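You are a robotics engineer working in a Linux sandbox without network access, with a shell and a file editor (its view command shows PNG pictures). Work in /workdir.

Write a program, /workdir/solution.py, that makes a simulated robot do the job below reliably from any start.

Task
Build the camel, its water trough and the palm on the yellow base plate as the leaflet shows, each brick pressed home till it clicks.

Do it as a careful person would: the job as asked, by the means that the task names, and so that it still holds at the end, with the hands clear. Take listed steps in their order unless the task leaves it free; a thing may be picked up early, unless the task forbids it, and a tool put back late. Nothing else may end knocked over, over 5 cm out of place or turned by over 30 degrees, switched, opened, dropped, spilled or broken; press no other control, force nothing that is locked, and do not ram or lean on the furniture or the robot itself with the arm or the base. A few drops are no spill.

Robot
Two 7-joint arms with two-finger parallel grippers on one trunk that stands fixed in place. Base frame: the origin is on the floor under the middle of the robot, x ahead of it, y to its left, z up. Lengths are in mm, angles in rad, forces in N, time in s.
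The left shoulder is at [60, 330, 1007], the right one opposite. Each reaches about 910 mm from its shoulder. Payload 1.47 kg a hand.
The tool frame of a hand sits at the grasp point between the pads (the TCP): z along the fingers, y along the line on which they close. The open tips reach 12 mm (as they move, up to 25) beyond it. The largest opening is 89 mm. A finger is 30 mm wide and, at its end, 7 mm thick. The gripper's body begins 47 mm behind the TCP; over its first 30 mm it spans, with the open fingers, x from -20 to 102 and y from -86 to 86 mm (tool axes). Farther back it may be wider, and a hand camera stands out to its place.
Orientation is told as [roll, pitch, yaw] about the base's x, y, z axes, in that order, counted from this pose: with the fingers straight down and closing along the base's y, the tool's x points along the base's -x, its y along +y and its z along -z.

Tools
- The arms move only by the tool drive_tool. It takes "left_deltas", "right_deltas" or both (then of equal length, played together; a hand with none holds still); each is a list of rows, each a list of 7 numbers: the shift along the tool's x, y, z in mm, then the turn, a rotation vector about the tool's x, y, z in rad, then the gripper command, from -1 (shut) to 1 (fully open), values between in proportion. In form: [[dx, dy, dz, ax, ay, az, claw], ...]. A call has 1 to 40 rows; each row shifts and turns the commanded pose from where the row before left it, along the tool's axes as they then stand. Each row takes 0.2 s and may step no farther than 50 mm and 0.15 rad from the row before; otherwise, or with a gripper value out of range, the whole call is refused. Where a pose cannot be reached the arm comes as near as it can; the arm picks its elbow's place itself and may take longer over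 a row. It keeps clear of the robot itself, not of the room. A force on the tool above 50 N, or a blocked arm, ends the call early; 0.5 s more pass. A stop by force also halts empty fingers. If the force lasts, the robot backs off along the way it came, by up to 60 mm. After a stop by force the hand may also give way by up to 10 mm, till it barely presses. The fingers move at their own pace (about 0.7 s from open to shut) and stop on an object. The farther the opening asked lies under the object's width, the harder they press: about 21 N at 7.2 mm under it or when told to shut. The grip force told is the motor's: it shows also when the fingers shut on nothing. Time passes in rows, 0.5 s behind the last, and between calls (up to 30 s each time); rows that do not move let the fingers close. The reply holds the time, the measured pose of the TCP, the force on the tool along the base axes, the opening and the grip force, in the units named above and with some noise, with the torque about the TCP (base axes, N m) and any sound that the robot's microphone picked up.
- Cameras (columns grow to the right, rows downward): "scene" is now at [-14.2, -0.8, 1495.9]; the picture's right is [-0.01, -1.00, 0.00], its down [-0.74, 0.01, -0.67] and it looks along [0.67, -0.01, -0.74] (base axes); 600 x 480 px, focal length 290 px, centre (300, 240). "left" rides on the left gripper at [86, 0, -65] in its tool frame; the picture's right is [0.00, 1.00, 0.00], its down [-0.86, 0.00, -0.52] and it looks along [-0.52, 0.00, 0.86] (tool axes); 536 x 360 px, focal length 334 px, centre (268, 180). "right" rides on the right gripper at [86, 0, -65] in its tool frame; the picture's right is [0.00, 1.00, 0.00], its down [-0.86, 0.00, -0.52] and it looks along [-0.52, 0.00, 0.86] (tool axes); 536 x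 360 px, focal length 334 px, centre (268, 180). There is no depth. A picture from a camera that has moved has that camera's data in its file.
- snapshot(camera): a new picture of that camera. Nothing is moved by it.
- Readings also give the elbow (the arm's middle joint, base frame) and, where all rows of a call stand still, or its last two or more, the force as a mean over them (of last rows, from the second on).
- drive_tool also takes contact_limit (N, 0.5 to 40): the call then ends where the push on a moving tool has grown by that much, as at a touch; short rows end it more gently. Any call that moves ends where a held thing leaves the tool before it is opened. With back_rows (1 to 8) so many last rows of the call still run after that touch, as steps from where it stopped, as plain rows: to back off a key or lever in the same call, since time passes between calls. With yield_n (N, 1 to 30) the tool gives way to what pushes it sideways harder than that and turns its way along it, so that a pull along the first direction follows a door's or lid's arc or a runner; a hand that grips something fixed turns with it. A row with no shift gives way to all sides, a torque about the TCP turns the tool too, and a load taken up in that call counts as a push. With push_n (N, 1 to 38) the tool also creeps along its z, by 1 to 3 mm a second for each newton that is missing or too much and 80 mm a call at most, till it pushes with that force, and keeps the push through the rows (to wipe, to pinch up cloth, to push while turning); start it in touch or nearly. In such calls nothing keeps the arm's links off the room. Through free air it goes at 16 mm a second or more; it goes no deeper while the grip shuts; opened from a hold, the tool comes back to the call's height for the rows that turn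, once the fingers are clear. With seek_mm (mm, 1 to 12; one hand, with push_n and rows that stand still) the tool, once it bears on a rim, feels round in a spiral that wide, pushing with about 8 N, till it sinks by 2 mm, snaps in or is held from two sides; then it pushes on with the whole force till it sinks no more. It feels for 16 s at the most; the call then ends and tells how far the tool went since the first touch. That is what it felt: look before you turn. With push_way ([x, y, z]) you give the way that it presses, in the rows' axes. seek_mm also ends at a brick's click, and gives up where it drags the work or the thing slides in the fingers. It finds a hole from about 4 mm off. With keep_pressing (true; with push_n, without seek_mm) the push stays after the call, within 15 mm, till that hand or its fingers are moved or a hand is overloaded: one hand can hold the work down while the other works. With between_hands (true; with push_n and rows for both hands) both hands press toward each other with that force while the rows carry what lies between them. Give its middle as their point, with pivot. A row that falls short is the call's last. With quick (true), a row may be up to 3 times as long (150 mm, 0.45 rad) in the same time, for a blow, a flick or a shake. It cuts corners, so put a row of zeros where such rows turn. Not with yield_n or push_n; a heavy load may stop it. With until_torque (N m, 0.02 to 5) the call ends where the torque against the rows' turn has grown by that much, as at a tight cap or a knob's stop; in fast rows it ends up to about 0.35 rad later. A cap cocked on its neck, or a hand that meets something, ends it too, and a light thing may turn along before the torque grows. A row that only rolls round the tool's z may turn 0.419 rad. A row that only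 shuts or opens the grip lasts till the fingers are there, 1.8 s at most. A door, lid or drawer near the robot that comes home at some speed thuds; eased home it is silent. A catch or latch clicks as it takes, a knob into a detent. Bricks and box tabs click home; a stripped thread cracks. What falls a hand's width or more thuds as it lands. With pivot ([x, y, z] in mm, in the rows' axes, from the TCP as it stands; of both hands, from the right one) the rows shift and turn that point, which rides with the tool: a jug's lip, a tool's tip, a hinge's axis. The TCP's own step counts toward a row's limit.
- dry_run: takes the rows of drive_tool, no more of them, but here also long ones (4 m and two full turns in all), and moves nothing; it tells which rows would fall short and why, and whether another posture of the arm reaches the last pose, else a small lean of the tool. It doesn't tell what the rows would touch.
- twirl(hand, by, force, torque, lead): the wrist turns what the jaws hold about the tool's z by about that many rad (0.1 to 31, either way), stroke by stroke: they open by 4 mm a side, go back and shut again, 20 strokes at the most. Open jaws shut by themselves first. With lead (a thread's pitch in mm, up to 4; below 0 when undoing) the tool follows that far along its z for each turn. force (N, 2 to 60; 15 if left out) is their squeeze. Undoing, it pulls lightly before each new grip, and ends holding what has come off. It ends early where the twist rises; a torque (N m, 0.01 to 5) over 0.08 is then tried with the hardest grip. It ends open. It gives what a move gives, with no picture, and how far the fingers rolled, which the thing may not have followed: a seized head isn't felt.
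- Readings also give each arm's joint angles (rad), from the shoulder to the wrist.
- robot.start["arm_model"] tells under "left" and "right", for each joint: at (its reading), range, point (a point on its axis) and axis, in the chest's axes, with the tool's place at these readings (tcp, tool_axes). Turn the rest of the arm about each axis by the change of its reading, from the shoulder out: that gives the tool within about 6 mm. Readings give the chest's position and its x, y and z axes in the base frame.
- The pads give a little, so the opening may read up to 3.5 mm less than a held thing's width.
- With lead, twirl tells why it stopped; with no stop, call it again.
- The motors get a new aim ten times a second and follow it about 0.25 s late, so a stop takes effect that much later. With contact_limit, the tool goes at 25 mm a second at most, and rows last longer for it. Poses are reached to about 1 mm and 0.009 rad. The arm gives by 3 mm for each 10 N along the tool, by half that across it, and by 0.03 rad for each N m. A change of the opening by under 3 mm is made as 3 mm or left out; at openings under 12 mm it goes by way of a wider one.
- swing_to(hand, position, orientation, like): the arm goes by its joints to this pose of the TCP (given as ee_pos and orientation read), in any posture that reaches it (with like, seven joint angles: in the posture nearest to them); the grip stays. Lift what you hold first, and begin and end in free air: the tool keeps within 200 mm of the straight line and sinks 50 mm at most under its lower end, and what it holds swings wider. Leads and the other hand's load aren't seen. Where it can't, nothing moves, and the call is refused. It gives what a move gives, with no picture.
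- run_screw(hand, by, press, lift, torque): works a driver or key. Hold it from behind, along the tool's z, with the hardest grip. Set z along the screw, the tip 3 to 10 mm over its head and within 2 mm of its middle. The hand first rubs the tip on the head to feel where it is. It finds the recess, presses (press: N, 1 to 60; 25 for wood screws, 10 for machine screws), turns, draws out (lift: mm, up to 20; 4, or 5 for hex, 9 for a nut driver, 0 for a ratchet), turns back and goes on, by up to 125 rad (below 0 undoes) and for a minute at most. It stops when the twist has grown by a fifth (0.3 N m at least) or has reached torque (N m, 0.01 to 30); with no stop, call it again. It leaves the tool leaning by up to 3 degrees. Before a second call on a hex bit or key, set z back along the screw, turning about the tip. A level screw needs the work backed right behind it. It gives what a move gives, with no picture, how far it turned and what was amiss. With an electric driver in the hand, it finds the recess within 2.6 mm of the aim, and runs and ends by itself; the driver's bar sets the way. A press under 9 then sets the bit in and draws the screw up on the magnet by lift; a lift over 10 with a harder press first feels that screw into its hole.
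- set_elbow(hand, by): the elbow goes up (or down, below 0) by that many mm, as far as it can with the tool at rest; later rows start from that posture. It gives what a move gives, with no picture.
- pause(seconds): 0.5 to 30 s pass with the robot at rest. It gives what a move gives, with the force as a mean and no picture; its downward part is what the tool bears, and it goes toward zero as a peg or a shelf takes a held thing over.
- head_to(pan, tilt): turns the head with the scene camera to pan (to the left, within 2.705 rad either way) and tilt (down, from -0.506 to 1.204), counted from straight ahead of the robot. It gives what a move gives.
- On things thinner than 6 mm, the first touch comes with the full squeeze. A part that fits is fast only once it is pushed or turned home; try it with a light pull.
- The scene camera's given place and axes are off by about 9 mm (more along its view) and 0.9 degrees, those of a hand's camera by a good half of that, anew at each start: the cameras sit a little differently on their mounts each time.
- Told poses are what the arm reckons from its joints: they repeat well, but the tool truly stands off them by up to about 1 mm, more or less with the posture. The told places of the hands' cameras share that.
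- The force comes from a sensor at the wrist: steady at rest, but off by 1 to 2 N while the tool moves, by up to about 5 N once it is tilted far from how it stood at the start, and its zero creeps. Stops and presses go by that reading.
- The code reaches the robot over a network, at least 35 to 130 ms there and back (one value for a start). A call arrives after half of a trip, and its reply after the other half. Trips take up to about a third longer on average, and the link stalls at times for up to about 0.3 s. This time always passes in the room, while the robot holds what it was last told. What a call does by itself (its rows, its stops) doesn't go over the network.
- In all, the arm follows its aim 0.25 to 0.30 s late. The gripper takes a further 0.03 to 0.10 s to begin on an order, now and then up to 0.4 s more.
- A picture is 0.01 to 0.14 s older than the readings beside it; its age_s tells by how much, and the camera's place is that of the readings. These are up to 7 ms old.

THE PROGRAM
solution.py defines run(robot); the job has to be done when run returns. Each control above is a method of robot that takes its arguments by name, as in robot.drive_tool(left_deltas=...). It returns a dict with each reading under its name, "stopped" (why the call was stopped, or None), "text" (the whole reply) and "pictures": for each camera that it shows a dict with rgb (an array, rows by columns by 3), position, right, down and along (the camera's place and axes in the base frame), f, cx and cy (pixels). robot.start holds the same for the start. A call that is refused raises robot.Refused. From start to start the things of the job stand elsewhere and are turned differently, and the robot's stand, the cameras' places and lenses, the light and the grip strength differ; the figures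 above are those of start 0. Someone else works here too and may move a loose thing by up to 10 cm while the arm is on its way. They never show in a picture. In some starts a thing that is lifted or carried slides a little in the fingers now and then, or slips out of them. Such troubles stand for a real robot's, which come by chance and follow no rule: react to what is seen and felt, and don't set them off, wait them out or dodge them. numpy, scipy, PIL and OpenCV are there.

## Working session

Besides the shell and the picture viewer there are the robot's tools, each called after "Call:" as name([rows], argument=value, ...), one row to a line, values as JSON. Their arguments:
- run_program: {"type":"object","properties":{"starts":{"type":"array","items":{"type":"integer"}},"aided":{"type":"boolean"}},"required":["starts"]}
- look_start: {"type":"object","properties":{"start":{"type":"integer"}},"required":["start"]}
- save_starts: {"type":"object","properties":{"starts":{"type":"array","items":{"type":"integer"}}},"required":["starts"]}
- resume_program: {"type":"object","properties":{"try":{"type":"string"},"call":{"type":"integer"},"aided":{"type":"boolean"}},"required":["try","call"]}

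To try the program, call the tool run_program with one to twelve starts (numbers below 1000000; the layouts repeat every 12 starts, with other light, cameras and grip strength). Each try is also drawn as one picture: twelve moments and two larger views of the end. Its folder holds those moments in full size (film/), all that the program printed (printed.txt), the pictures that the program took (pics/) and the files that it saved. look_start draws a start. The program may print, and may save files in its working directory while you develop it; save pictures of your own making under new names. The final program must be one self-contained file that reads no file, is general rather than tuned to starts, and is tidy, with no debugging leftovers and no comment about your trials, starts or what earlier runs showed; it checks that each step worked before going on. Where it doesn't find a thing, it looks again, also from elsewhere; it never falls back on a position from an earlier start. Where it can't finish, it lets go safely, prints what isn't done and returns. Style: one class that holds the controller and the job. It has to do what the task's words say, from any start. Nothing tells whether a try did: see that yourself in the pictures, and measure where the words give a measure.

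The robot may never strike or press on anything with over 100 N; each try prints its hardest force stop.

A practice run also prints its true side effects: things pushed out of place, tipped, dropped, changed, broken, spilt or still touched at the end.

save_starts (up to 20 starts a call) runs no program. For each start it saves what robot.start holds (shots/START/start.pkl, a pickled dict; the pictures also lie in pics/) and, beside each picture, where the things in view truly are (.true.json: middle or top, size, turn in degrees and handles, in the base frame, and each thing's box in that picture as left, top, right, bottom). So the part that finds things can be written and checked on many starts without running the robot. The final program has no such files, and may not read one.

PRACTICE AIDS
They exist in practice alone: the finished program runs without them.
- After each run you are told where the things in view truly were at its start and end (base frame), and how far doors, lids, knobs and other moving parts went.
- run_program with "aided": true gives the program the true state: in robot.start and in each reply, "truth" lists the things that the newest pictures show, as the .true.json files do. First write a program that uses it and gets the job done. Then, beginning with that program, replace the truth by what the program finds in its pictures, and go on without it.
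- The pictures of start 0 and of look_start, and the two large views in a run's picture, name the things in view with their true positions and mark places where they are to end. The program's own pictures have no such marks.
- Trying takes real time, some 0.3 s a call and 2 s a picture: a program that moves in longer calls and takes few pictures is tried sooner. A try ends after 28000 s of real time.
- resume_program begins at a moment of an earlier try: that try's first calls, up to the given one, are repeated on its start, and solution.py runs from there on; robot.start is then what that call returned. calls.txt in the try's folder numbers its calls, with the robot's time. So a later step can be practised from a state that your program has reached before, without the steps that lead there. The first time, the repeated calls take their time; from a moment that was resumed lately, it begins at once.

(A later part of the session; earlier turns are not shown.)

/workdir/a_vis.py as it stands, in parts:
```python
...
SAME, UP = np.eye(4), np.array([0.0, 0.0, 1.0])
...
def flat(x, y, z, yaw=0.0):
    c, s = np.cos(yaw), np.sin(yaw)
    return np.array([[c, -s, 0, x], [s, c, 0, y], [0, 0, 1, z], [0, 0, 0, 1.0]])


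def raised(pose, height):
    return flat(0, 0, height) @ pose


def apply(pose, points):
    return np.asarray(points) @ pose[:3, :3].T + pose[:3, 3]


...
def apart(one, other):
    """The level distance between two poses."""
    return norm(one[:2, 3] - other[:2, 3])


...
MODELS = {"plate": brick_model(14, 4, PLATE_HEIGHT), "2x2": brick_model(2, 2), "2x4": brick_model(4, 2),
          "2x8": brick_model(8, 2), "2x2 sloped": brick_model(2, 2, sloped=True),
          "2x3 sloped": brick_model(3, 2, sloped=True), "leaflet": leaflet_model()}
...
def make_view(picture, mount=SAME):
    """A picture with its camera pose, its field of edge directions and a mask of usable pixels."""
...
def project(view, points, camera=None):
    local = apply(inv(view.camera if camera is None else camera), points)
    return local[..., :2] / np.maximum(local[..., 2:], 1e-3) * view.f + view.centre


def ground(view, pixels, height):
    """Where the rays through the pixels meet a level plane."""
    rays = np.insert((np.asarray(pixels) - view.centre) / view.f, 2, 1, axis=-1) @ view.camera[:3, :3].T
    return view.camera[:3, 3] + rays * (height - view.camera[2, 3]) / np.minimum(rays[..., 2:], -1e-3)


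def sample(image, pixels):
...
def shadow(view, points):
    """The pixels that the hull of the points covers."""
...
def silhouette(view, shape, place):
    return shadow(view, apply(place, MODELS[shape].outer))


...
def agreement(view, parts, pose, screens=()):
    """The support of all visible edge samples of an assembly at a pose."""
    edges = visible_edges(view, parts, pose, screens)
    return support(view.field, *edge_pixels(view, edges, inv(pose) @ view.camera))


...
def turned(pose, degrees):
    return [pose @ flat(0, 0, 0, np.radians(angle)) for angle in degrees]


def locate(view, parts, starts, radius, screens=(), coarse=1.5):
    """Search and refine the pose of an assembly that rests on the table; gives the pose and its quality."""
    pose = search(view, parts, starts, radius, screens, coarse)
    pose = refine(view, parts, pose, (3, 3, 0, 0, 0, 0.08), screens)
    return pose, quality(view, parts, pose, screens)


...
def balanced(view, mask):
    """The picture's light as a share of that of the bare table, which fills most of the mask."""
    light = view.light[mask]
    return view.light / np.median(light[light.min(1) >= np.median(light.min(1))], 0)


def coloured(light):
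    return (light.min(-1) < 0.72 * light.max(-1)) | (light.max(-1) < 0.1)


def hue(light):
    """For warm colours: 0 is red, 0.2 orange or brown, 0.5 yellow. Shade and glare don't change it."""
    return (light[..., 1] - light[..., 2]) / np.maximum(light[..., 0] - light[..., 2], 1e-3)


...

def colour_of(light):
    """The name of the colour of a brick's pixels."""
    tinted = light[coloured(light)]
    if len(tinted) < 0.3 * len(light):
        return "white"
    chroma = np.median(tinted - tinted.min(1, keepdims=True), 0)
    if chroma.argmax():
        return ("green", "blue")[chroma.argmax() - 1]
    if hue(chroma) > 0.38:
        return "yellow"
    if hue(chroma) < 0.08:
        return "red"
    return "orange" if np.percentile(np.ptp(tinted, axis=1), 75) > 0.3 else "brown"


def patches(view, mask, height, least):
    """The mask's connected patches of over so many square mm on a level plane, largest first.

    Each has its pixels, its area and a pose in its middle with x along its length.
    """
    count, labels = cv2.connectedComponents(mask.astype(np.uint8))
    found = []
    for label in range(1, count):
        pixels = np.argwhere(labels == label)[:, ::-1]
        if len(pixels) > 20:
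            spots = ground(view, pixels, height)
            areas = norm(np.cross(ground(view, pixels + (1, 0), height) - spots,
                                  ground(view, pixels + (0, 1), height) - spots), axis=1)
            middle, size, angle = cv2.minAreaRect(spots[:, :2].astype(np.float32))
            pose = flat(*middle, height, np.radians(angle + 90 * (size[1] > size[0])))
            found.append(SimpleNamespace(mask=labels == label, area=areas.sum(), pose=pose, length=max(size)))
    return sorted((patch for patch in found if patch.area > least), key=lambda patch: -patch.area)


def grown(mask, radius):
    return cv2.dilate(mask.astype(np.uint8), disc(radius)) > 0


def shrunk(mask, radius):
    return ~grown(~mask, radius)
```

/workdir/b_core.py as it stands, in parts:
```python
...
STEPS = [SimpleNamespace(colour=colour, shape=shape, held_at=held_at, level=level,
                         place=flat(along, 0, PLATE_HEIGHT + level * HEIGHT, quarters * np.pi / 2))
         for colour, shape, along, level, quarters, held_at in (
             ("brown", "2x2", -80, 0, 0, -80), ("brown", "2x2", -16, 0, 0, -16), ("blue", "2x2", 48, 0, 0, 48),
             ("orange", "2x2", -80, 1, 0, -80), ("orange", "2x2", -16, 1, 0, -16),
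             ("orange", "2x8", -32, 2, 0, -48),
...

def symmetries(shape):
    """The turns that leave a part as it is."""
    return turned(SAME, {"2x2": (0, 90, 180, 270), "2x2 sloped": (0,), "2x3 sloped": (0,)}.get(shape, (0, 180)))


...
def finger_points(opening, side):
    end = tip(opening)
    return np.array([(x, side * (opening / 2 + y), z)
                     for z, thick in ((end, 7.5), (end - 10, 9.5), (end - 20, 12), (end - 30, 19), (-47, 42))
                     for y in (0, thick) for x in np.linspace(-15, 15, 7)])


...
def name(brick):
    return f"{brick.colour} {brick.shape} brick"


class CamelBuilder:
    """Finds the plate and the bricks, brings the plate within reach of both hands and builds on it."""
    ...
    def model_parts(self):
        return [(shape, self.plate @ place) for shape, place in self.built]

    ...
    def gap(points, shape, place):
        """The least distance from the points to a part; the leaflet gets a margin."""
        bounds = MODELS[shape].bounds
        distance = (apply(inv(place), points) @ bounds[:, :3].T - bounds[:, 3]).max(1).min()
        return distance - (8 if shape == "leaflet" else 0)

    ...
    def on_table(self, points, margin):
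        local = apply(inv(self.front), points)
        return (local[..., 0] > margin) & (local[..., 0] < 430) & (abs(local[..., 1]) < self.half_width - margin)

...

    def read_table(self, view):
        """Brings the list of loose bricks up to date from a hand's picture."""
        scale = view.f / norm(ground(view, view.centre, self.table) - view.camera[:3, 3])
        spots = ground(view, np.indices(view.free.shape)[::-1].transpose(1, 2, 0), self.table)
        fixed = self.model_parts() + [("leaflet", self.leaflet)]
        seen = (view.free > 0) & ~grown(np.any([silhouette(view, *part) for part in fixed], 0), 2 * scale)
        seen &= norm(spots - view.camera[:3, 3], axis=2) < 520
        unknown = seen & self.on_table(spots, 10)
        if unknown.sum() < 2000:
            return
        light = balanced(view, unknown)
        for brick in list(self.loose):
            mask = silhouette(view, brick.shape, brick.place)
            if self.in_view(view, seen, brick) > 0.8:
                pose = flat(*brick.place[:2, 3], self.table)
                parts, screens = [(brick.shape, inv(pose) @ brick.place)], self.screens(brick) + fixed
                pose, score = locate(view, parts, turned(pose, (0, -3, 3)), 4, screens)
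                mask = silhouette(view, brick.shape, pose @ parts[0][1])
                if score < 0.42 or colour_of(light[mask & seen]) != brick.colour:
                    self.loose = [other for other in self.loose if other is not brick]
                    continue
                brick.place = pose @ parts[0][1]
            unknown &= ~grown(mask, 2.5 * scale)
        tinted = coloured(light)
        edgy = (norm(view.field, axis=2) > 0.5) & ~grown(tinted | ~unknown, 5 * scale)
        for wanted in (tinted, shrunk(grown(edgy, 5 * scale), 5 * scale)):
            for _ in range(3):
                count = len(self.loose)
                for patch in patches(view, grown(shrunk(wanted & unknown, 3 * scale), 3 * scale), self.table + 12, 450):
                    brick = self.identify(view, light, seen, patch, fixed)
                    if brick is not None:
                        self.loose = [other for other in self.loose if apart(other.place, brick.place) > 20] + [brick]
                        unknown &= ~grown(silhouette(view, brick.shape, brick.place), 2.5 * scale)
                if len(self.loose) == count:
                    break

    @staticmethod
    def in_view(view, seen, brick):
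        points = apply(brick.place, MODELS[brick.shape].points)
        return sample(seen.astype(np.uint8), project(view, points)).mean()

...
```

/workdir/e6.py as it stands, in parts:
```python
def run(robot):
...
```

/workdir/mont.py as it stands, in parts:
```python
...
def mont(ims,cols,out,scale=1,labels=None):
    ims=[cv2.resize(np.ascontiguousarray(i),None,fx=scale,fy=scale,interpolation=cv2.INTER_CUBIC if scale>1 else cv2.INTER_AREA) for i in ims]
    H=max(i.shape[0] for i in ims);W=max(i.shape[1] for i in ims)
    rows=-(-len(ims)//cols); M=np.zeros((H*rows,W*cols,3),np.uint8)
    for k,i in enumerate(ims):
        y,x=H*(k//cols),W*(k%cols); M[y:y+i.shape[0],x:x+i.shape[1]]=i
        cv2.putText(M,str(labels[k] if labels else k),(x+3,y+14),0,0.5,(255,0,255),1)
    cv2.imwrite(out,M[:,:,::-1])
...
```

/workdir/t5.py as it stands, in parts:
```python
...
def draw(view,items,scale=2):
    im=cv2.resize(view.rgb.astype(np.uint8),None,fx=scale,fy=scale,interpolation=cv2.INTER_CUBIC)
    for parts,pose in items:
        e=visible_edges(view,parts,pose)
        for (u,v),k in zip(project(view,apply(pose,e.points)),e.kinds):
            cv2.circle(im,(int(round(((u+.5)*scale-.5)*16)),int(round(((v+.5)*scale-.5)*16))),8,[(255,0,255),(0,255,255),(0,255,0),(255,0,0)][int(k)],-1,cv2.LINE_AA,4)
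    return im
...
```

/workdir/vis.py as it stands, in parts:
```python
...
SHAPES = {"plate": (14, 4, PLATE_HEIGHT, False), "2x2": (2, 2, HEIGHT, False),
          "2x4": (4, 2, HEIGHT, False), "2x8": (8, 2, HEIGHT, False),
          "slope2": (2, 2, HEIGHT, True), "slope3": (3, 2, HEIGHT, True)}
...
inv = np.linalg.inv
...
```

```bash
cd /workdir && cat t8.py t5.py mont.py
```

```text
import sys
exec(open('a_vis.py').read()+open('b_core.py').read())
import pickle,time
from t5 import pr,draw,mont
class Fake:
    start=pickle.load(open('shots/0/start.pkl','rb'))
def load(i):
    S,M=pickle.load(open(f'runs/008_start{i}/shots.pkl','rb'))
    c=CamelBuilder(Fake); t=[t for t in S[0]['truth'] if 'plate' in t['name']][0]; P=flat(*t['centre'][:2],740,np.radians(t['yaw']))
    c.front,c.half_width=flat(510,0,740),600
    def view(k):
        p=S[k]; v=make_view(p,c.mount[p['cam']]); v.tool=p['tool']
        for side in (1,-1): v.free[grown(shadow(v,apply(v.tool,finger_points(p['width'],side))),2)]=0
        return v
    c.leaflet=locate(make_view(S[0]),LEAFLET,turned(flat(880,0,740),range(-33,34,3)),220,coarse=2)[0]
    for h,ks in (('right',(2,4,5,6,7)),('left',(9,11,12,13,14))):
        c.plate=flat(15,-10,0)@P; v=view(ks[0]); ok=c.spot_model(v,(0,-12,12)); it=iter(ks[1:])
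        c.travel=lambda *a:True; c.look=lambda h:view(next(it))
        V=c.views_round(h,v); print(i,h,ok,len(V),round(c.solve_mount(h,V),2),pr(c.mount[h]),pr(c.plate),pr(P))
    c.leaflet,q=locate(view(3),LEAFLET,turned(c.leaflet,np.arange(-6,6.1,.75)),45,coarse=2); print('  leaflet',pr(c.leaflet),q)
    return c,S,view
if __name__=='__main__':
    out={}
    for i in range(12):
        t=time.time(); c,S,view=load(i); out[i]=(c.mount,c.plate,c.leaflet); print(time.time()-t)
    pickle.dump(out,open('tmp/cal.pkl','wb'))
import pickle,time,sys
from a_vis import *
from mont import mont
np.set_printoptions(precision=2,suppress=True,linewidth=200)
def pr(T): return np.r_[T[:3,3],np.degrees(Rotation.from_matrix(T[:3,:3]).as_euler('xyz'))].round(1)
def draw(view,items,scale=2):
    im=cv2.resize(view.rgb.astype(np.uint8),None,fx=scale,fy=scale,interpolation=cv2.INTER_CUBIC)
    for parts,pose in items:
        e=visible_edges(view,parts,pose)
        for (u,v),k in zip(project(view,apply(pose,e.points)),e.kinds):
            cv2.circle(im,(int(round(((u+.5)*scale-.5)*16)),int(round(((v+.5)*scale-.5)*16))),8,[(255,0,255),(0,255,255),(0,255,0),(255,0,0)][int(k)],-1,cv2.LINE_AA,4)
    return im
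DOWN=frame(turn=(0,np.pi,0))
def tip(w): return np.interp(w,[0,16,32,48,64,82.8,88.7],[24.5,25.1,24.9,23.3,20.2,14.7,12.4])
def hview(p,mount):
    v=make_view(p,mount); w=p['width']; v.tool=p['tool']
    for sg in(-1,1):
        P=np.array([(x,sg*y,z) for x in(-16,16) for y,z in((w/2-1,tip(w)+1),(w/2+9,tip(w)+1),(w/2-1,-40),(w/2+45,-40))])
        v.free[shadow(v,apply(p['tool'],P))]=0
    return v
if __name__=='__main__':
    ims=[]
    for i in range(12):
        S,M=pickle.load(open(f'runs/008_start{i}/shots.pkl','rb'))
        v=make_view(S[0]); t=time.time(); lf=[('leaflet',SAME)]
        L,q=locate(v,lf,turned(flat(850,40,740),range(-30,31,3)),200,coarse=2)
        h=hview(S[3],M['right']); L2,q2=locate(h,lf,turned(L,np.arange(-3,3.1,.5)),35,coarse=2)
        h3=hview(S[10],M['left']); L3,q3=locate(h3,lf,turned(L,np.arange(-3,3.1,.5)),35,coarse=2)
        print(i,pr(L),round(q,2),pr(L2),round(q2,2),pr(L3),round(q3,2),round(time.time()-t,1),v.floor,h.floor)
        ims.append(draw(v,[(lf,L)],2)[200:500,380:800])
    mont(ims,4,'tmp/m.png',1)
import pickle,sys,cv2,numpy as np
def mont(ims,cols,out,scale=1,labels=None):
    ims=[cv2.resize(np.ascontiguousarray(i),None,fx=scale,fy=scale,interpolation=cv2.INTER_CUBIC if scale>1 else cv2.INTER_AREA) for i in ims]
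    H=max(i.shape[0] for i in ims);W=max(i.shape[1] for i in ims)
    rows=-(-len(ims)//cols); M=np.zeros((H*rows,W*cols,3),np.uint8)
    for k,i in enumerate(ims):
        y,x=H*(k//cols),W*(k%cols); M[y:y+i.shape[0],x:x+i.shape[1]]=i
        cv2.putText(M,str(labels[k] if labels else k),(x+3,y+14),0,0.5,(255,0,255),1)
    cv2.imwrite(out,M[:,:,::-1])
if __name__=='__main__':
    S=pickle.load(open(sys.argv[1]+'/shots.pkl','rb'))
    idx=eval(sys.argv[2]); mont([S[i]['rgb'] for i in idx],int(sys.argv[3]),'tmp/m.png',float(sys.argv[4]) if len(sys.argv)>4 else 1,[f"{i} {S[i]['tag']}" for i in idx])
```

```bash
cd /workdir && cat > t9.py <<'EOF'
import sys
exec(open('a_vis.py').read()+open('b_core.py').read())
import pickle,time
from t5 import pr,draw,mont
from collections import Counter
class Fake:
    start=pickle.load(open('shots/0/start.pkl','rb'))
CAL=pickle.load(open('tmp/cal.pkl','rb'))
def load(i):
    S,M=pickle.load(open(f'runs/008_start{i}/shots.pkl','rb'))
    c=CamelBuilder(Fake); c.mount,c.plate,c.leaflet=CAL[i]
    c.front,c.half_width=flat(512,0,740),600
    def view(k):
        p=S[k]; v=make_view(p,c.mount[p['cam']]); v.tool=p['tool']
        for side in (1,-1): v.free[grown(shadow(v,apply(v.tool,finger_points(p['width'],side))),2)]=0
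        return v
    return c,S,view
if __name__=='__main__':
    for i in eval(sys.argv[1]):
        c,S,view=load(i); t=time.time(); ims=[]
        for k in (1,2,8,9):
            v=view(k); c.read_table(v); ims.append(draw(v,[([(b.shape,SAME)],b.place) for b in c.loose if apart(b.place,v.camera)<450],1.5))
        want=Counter(name(s) for s in STEPS); got=Counter(name(b) for b in c.loose)
        errs=[]
        for tr in S[0]['truth']:
            if 'brick' in tr['name'] or 'slope' in tr['name']:
                d=[np.hypot(*(b.place[:2,3]-tr['centre'][:2])) for b in c.loose]; errs.append(round(min(d),1))
        print(i,len(c.loose),'missing',dict(want-got),'extra',dict(got-want),round(time.time()-t,1),sorted(errs)[-4:])
        mont(ims,2,f'tmp/s{i}.png',1)
EOF
(python t9.py "range(0,6)" > tmp/o1.txt 2>&1 &) ; python t9.py "range(6,12)" > tmp/o2.txt 2>&1; sleep 5; cat tmp/o1.txt tmp/o2.txt
```

```text
6 20 missing {'orange 2x2 brick': 2} extra {'orange 2x3 sloped brick': 2} 17.5 [np.float64(1.7), np.float64(1.8), np.float64(7.5), np.float64(9.2)]
7 19 missing {'orange 2x2 brick': 1} extra {} 13.0 [np.float64(1.2), np.float64(1.3), np.float64(1.5), np.float64(117.6)]
8 20 missing {} extra {} 13.5 [np.float64(1.3), np.float64(1.3), np.float64(1.6), np.float64(1.8)]
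9 19 missing {'brown 2x2 brick': 1, 'green 2x4 brick': 1} extra {'green 2x2 brick': 1} 7.8 [np.float64(1.5), np.float64(1.7), np.float64(1.9), np.float64(69.1)]
10 20 missing {'brown 2x2 brick': 1} extra {'white 2x2 brick': 1} 20.3 [np.float64(1.7), np.float64(2.0), np.float64(2.5), np.float64(3.2)]
11 20 missing {'orange 2x2 brick': 1} extra {'orange 2x3 sloped brick': 1} 10.0 [np.float64(2.1), np.float64(2.1), np.float64(2.3), np.float64(7.6)]
```

```bash
cd /workdir && sleep 10; cat tmp/o1.txt
```

```text
0 20 missing {'orange 2x2 brick': 1} extra {'orange 2x3 sloped brick': 1} 13.9 [np.float64(2.8), np.float64(3.0), np.float64(3.0), np.float64(6.8)]
1 20 missing {} extra {} 11.4 [np.float64(1.8), np.float64(1.9), np.float64(2.1), np.float64(2.3)]
2 19 missing {'brown 2x2 brick': 1, 'orange 2x2 brick': 2} extra {'orange 2x3 sloped brick': 2} 12.5 [np.float64(1.5), np.float64(8.3), np.float64(9.4), np.float64(85.7)]
3 18 missing {'brown 2x2 brick': 1, 'orange 2x2 brick': 1, 'red 2x2 brick': 1, 'green 2x4 brick': 1} extra {'orange 2x3 sloped brick': 1, 'green 2x2 brick': 1} 11.2 [np.float64(2.4), np.float64(7.9), np.float64(65.4), np.float64(74.1)]
4 18 missing {'brown 2x2 brick': 1, 'orange 2x2 sloped brick': 1} extra {} 22.9 [np.float64(1.5), np.float64(1.6), np.float64(1.8), np.float64(186.4)]
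5 19 missing {'brown 2x2 brick': 1, 'orange 2x2 brick': 1} extra {'orange 2x3 sloped brick': 1} 20.9 [np.float64(1.5), np.float64(1.6), np.float64(9.5), np.float64(57.2)]
```

View /workdir/tmp/s6.png

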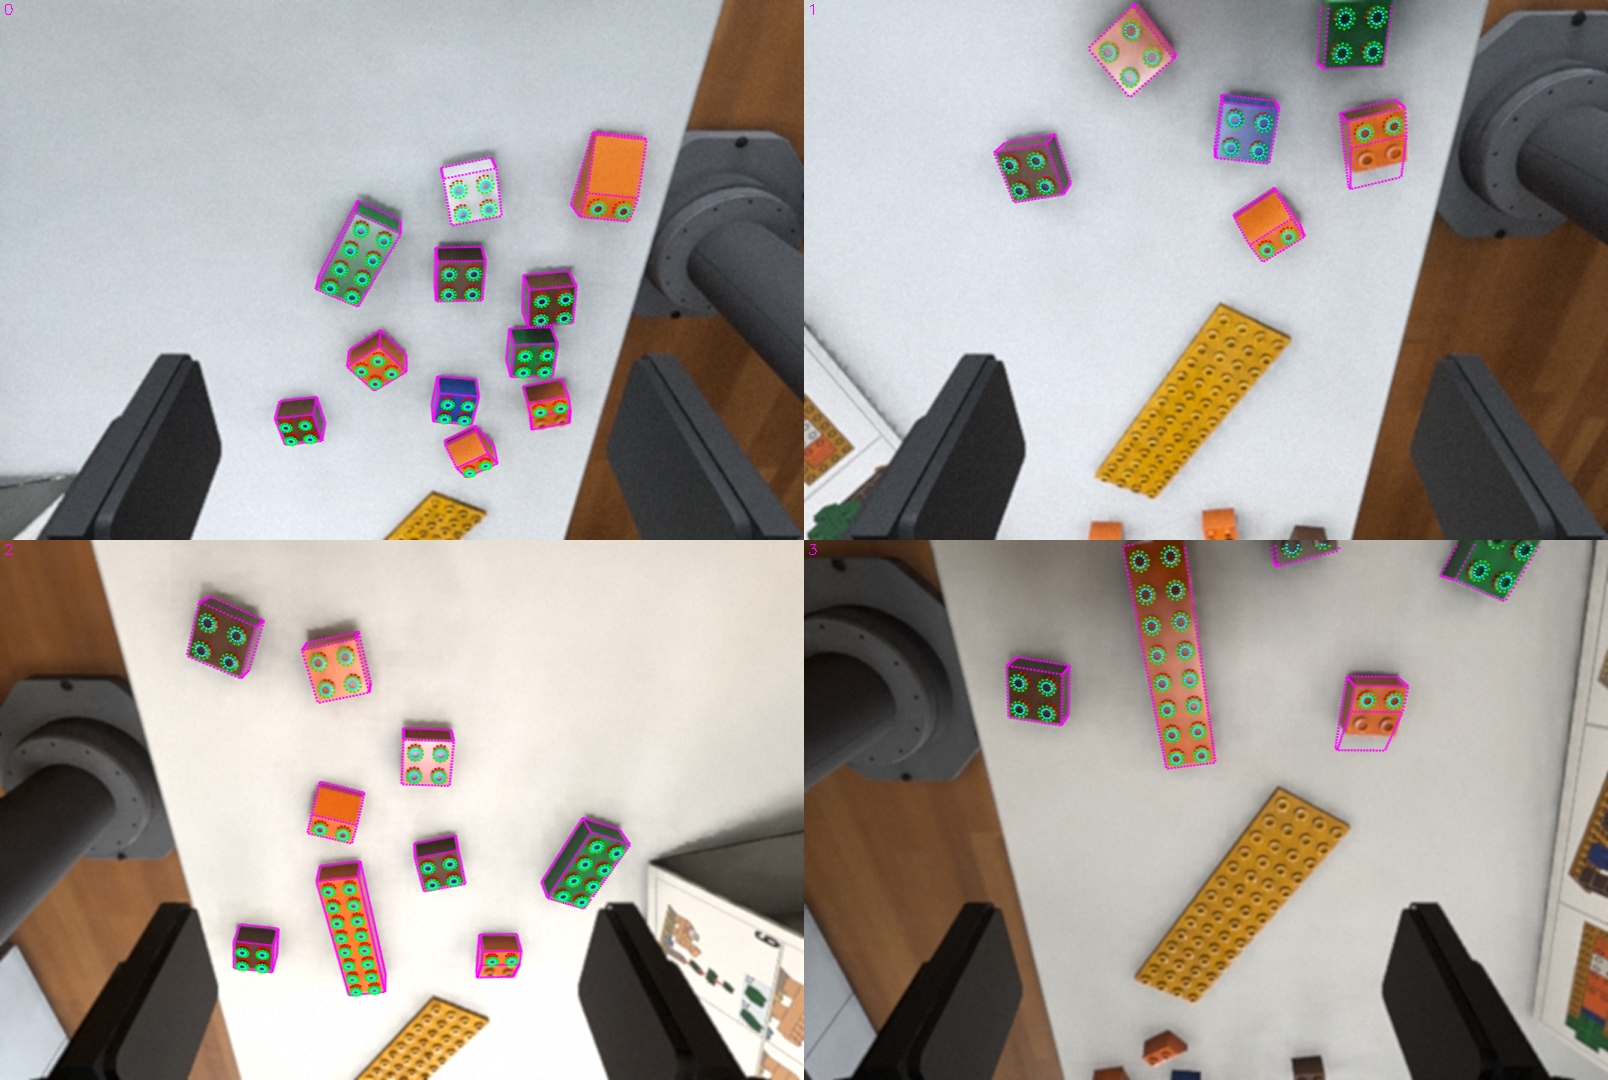

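View /workdir/tmp/s3.png

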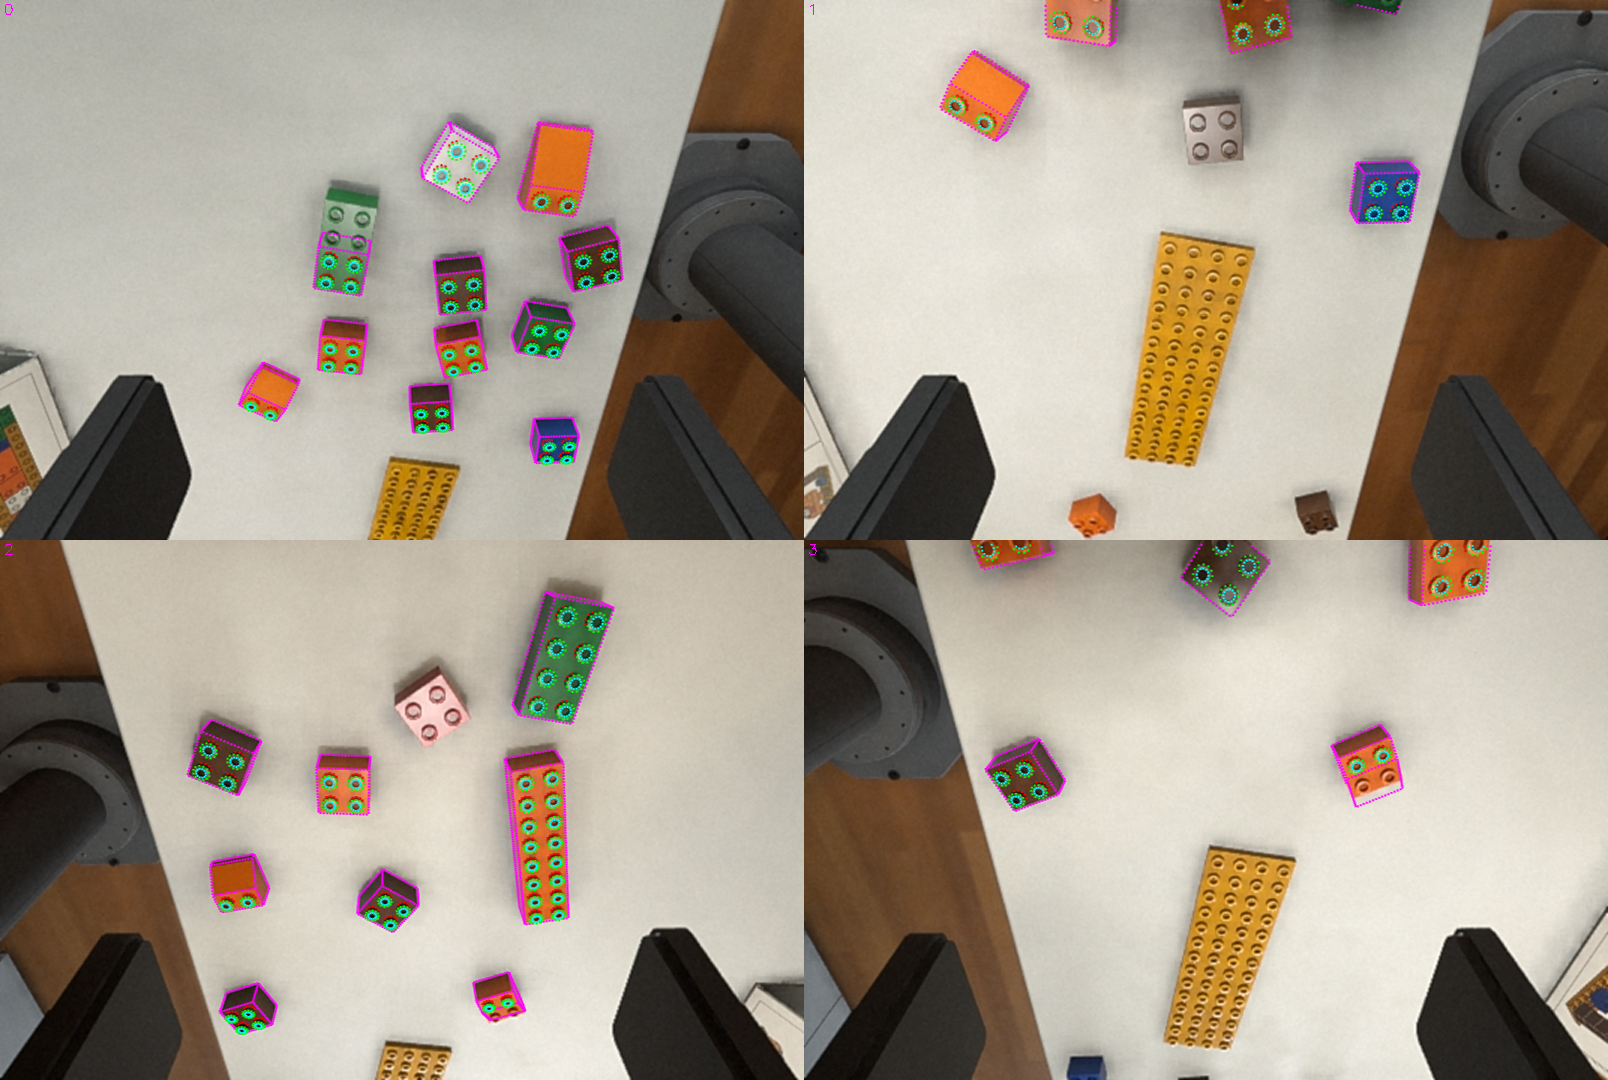

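View /workdir/tmp/s10.png

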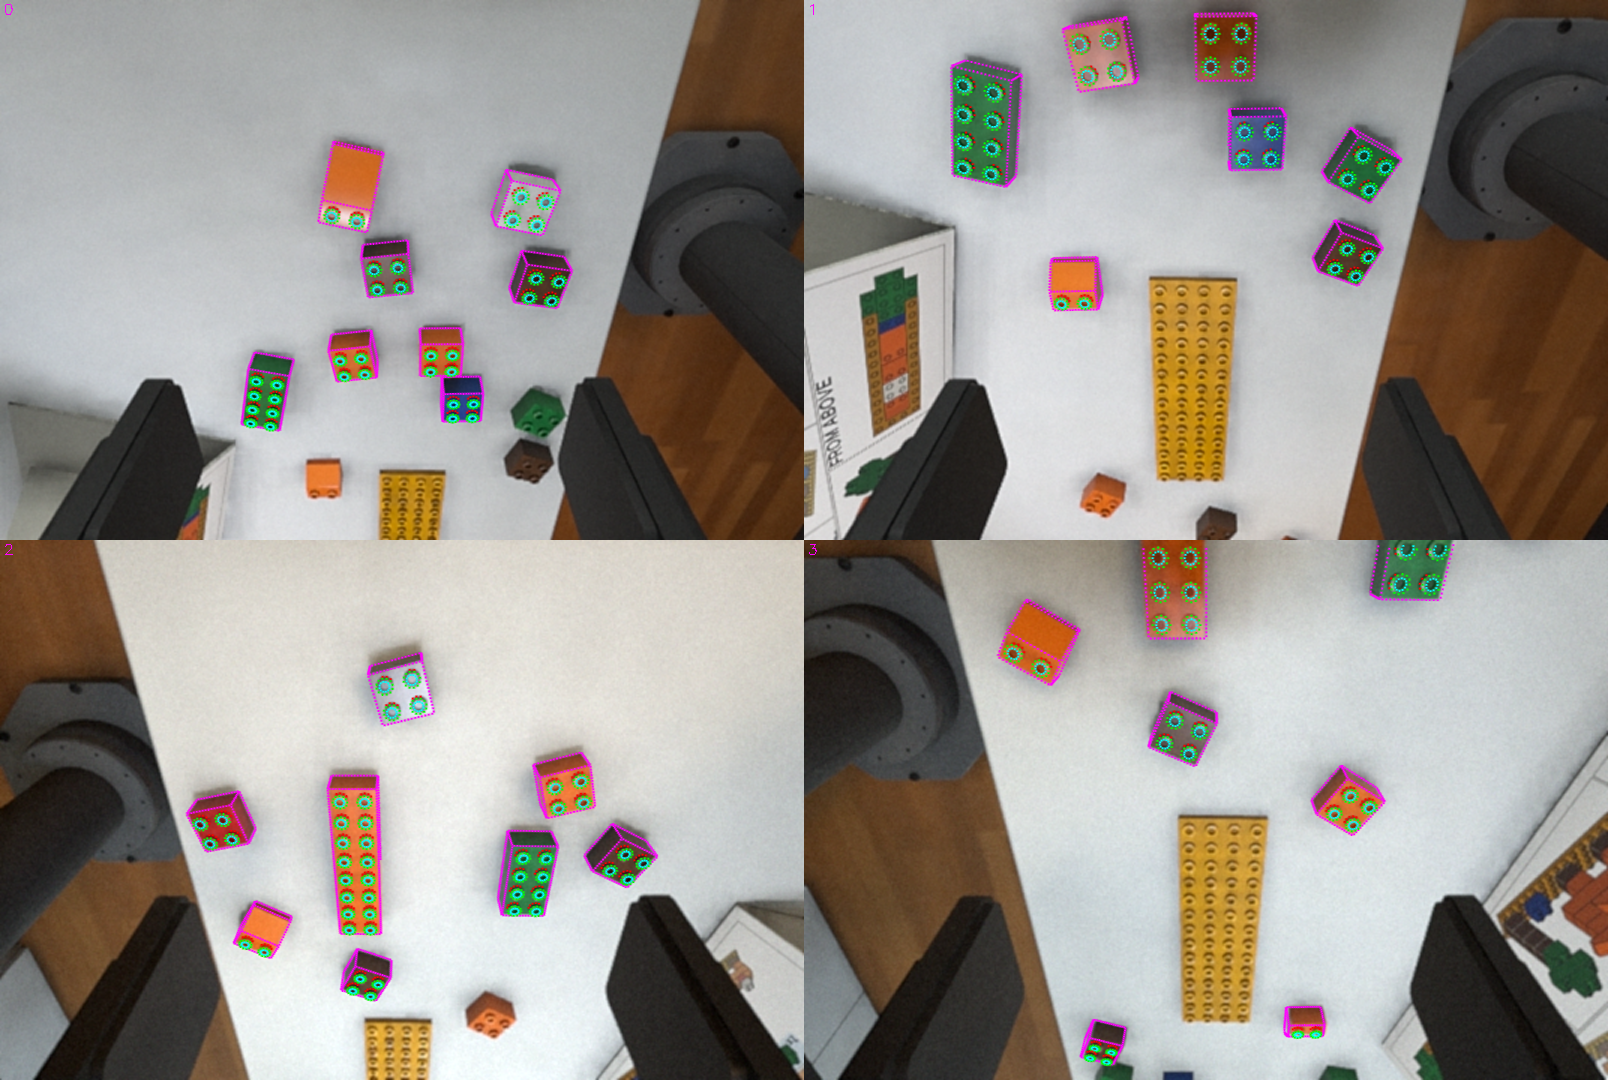

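```bash
cd /workdir && python - <<'EOF'
s=open('b_core.py').read()
i=s.index('    def read_table(self, view):')
s=s[:i]+'''    def read_table(self, view):
        """Brings the list of loose bricks up to date from a hand's picture."""
        scale = view.f / norm(ground(view, view.centre, self.table) - view.camera[:3, 3])
        spots = ground(view, np.indices(view.free.shape)[::-1].transpose(1, 2, 0), self.table)
        fixed = self.model_parts() + [("leaflet", self.leaflet)]
        view.seen = (view.free > 0) & ~grown(np.any([silhouette(view, *part) for part in fixed], 0), 2 * scale)
        view.seen &= norm(spots - view.camera[:3, 3], axis=2) < 520
        unknown = view.seen & self.on_table(spots, 8)
        if unknown.sum() < 2000:
            return
        view.shares = balanced(view, unknown)
        self.loose = [brick for brick in self.loose if self.follow(view, brick)]
        marked = coloured(view.shares) | (norm(view.field, axis=2) > 0.5)
        for _ in range(4):
            known = list(self.loose)
            for brick in known:
                unknown &= ~grown(silhouette(view, brick.shape, brick.place), 2.5 * scale)
            solid = shrunk(grown(marked & unknown, 4 * scale), 8 * scale)
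            for patch in patches(view, grown(solid, 4 * scale), self.table + 12, 450):
                self.identify(view, patch)
            if len(self.loose) == len(known):
                break

    def near(self, brick):
        """The parts that may hide some of a brick."""
        return [part for part in self.screens(brick) + self.model_parts() if 20 < apart(part[1], brick.place) < 150]

    def follow(self, view, brick):
        """Fits a known brick anew where the picture shows it well; false if it has gone."""
        if share_seen(view, brick) < 0.8:
            return True
        distance = norm(view.camera[:3, 3] - brick.place[:3, 3])
        pose = flat(*brick.place[:2, 3], self.table)
        parts = [(brick.shape, inv(pose) @ brick.place)]
        pose, score = locate(view, parts, turned(pose, (0, -3, 3)), 4, self.near(brick))
        if score < 0.4:
            return score > 0.25 and distance > 1.2 * brick.distance
        if distance < 1.2 * brick.distance:
            brick.place = pose @ parts[0][1]
        if distance < 0.9 * brick.distance:
            self.choose_shape(view, brick)
        note_colour(view, brick)
        return True

    def choose_shape(self, view, brick):
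        """Of all bricks that could stand square with this one, takes the one with most edges in the picture."""
        fits, screens = [], self.near(brick)
        for shape in SHAPES:
            half, parts = MODELS[shape].half, [(shape, SAME)]
            starts = turned(brick.place, range(0, 360 // len(symmetries(shape)), 90))
            pose, score = locate(view, parts, starts, half[0] - 3, screens, 2)
            if (abs(apply(inv(pose), brick.place[:3, 3])[:2]) < half).all():
                fits.append(((agreement(view, parts, pose, screens) - 0.3).sum(), score, shape, pose))
        _, score, brick.shape, brick.place = max(fits, key=lambda fit: fit[0], default=(0, 0, brick.shape, brick.place))
        brick.distance = norm(view.camera[:3, 3] - brick.place[:3, 3])
        return score

    def identify(self, view, patch):
        """Lists the brick that explains a patch of the picture, if one does."""
        brick = SimpleNamespace(shape="2x2", place=raised(patch.pose, -12), colour=None, purity=-1.0)
        starts, radius = turned(brick.place, range(0, 90, 6)), max(patch.length / 2 - 12, 9)
        brick.place = locate(view, [("2x2", SAME)], starts, min(radius, 70), self.near(brick), 2)[0]
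        if self.choose_shape(view, brick) > 0.45 and share_seen(view, brick) > 0.85:
            note_colour(view, brick)
            corners = apply(brick.place, MODELS[brick.shape].points)
            if brick.colour != "yellow":
                self.loose = [other for other in self.loose if self.gap(corners, other.shape, other.place) > -4] + [brick]
'''
s=s.replace('''def symmetries(shape):''','''SHAPES = sorted({step.shape for step in STEPS})


def share_seen(view, brick):
    points = apply(brick.place, MODELS[brick.shape].points)
    return sample(view.seen.astype(np.uint8), project(view, points)).mean()


def note_colour(view, brick):
    """Glare pales a brick, so its colour is taken from the picture that shows it purest."""
    light = view.shares[shrunk(silhouette(view, brick.shape, brick.place), 2) & view.seen]
    if len(light) > 30:
        colour, purity = colour_of(light)
        if purity > brick.purity:
            brick.colour, brick.purity = colour, purity


def symmetries(shape):''')
open('b_core.py','w').write(s)
s=open('a_vis.py').read()
i=s.index('def colour_of(light):'); j=s.index('def patches(')
s=s[:i]+'''def colour_of(light):
    """The name of the colour of a brick's pixels, and the share of them that are free of glare."""
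    purity = np.ptp(light, axis=1) / (light.max(1) + 0.02)
    tinted = light[purity >= np.percentile(purity, 70)]
    chroma = np.median(tinted - tinted.min(1, keepdims=True), 0)
    if np.percentile(purity, 85) < 0.22:
        colour = "white"
    elif chroma.argmax():
        colour = ("green", "blue")[chroma.argmax() - 1]
    elif hue(chroma) > 0.38:
        colour = "yellow"
    elif hue(chroma) < 0.08:
        colour = "red"
    else:
        colour = "orange" if np.percentile(np.ptp(light, axis=1), 75) > 0.3 else "brown"
    return colour, purity.mean()


'''+s[j:]
open('a_vis.py','w').write(s)
EOF
sed -i 's/errs.append(round(min(d),1))/errs.append(round(float(min(d)),1))/' t9.py
(python t9.py "range(0,6)" > tmp/o1.txt 2>&1 &) ; python t9.py "range(6,12)" > tmp/o2.txt 2>&1; sleep 15; cat tmp/o1.txt tmp/o2.txt
```

```text
0 20 missing {} extra {} 94.2 [2.4, 2.8, 3.0, 3.0]
1 20 missing {} extra {} 53.3 [1.8, 1.9, 2.1, 2.2]
2 20 missing {} extra {} 53.2 [1.4, 1.4, 1.4, 1.5]
3 20 missing {} extra {} 51.4 [2.1, 2.1, 2.2, 2.4]
4 19 missing {'brown 2x2 brick': 1, 'green 2x4 brick': 1} extra {'red 2x2 brick': 1} 54.0 [1.5, 1.5, 1.6, 1.8]
5 18 missing {'brown 2x2 brick': 1, 'orange 2x2 sloped brick': 1} extra {} 58.5 [1.5, 1.6, 69.8, 103.8]
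6 18 missing {'brown 2x2 brick': 2, 'green 2x2 brick': 1} extra {'brown 2x2 sloped brick': 1} 93.8 [1.7, 1.8, 16.3, 67.5]
7 20 missing {'orange 2x2 sloped brick': 1} extra {'orange 2x3 sloped brick': 1} 56.8 [1.2, 1.2, 1.4, 8.6]
8 20 missing {} extra {} 54.8 [1.3, 1.3, 1.6, 1.8]
9 20 missing {} extra {} 48.1 [1.5, 1.5, 1.7, 1.8]
10 20 missing {'brown 2x2 brick': 1} extra {'white 2x2 brick': 1} 62.2 [1.7, 2.0, 2.5, 3.2]
11 20 missing {} extra {} 52.6 [1.9, 2.1, 2.1, 2.3]
```

```bash
cd /workdir && python - <<'EOF'
import cv2,numpy as np
from mont import mont
a=[cv2.imread(f'tmp/s{i}.png')[:,:,::-1] for i in (4,5,6,7)]
def q(im,k): return im[540*(k//2):540*(k//2+1),804*(k%2):804*(k%2+1)]
mont([q(a[0],0),q(a[0],2),q(a[1],0),q(a[1],2),q(a[2],0),q(a[3],2)],2,'tmp/m.png',1)
EOF
cat > tmp/prof.py <<'EOF'
import cProfile,pstats,sys
sys.path.insert(0,'.')
from t9 import *
c,S,view=load(1)
v=view(1)
cProfile.run('c.read_table(v)','tmp/p.out')
pstats.Stats('tmp/p.out').sort_stats('cumtime').print_stats(18)
EOF
python tmp/prof.py | tail -26 | cut -c1-130
```

```text
         621160 function calls (621158 primitive calls) in 18.858 seconds

   Ordered by: cumulative time
   List reduced from 225 to 18 due to restriction <18>

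   ncalls  tottime  percall  cumtime  percall filename:lineno(function)
        1    0.000    0.000   18.858   18.858 {built-in method builtins.exec}
        1    0.000    0.000   18.857   18.857 <string>:1(<module>)
        1    0.007    0.007   18.857   18.857 <string>:835(read_table)
       12    0.001    0.000   18.617    1.551 <string>:892(identify)
       72    0.002    0.000   18.309    0.254 <string>:318(locate)
       72    2.115    0.029   16.194    0.225 <string>:293(search)
       12    0.003    0.000   12.184    1.015 <string>:879(choose_shape)
     4375    3.898    0.001    9.277    0.002 <string>:167(project)
    10431    5.298    0.001    5.301    0.001 <string>:41(apply)
      468    0.535    0.001    3.564    0.008 <string>:236(support)
    17302    2.672    0.000    2.672    0.000 {method 'reduce' of 'numpy.ufunc' objects}
     6421    0.016    0.000    2.092    0.000 {method 'sum' of 'numpy.ndarray' objects}
      540    0.199    0.000    1.844    0.003 <string>:208(visible_edges)
       72    0.168    0.002    1.819    0.025 <string>:257(refine)
     1524    0.027    0.000    1.176    0.001 <string>:178(sample)
     1637    0.378    0.000    1.104    0.001 <string>:131(behind_part)
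     1524    0.919    0.001    0.919    0.001 {remap}
```

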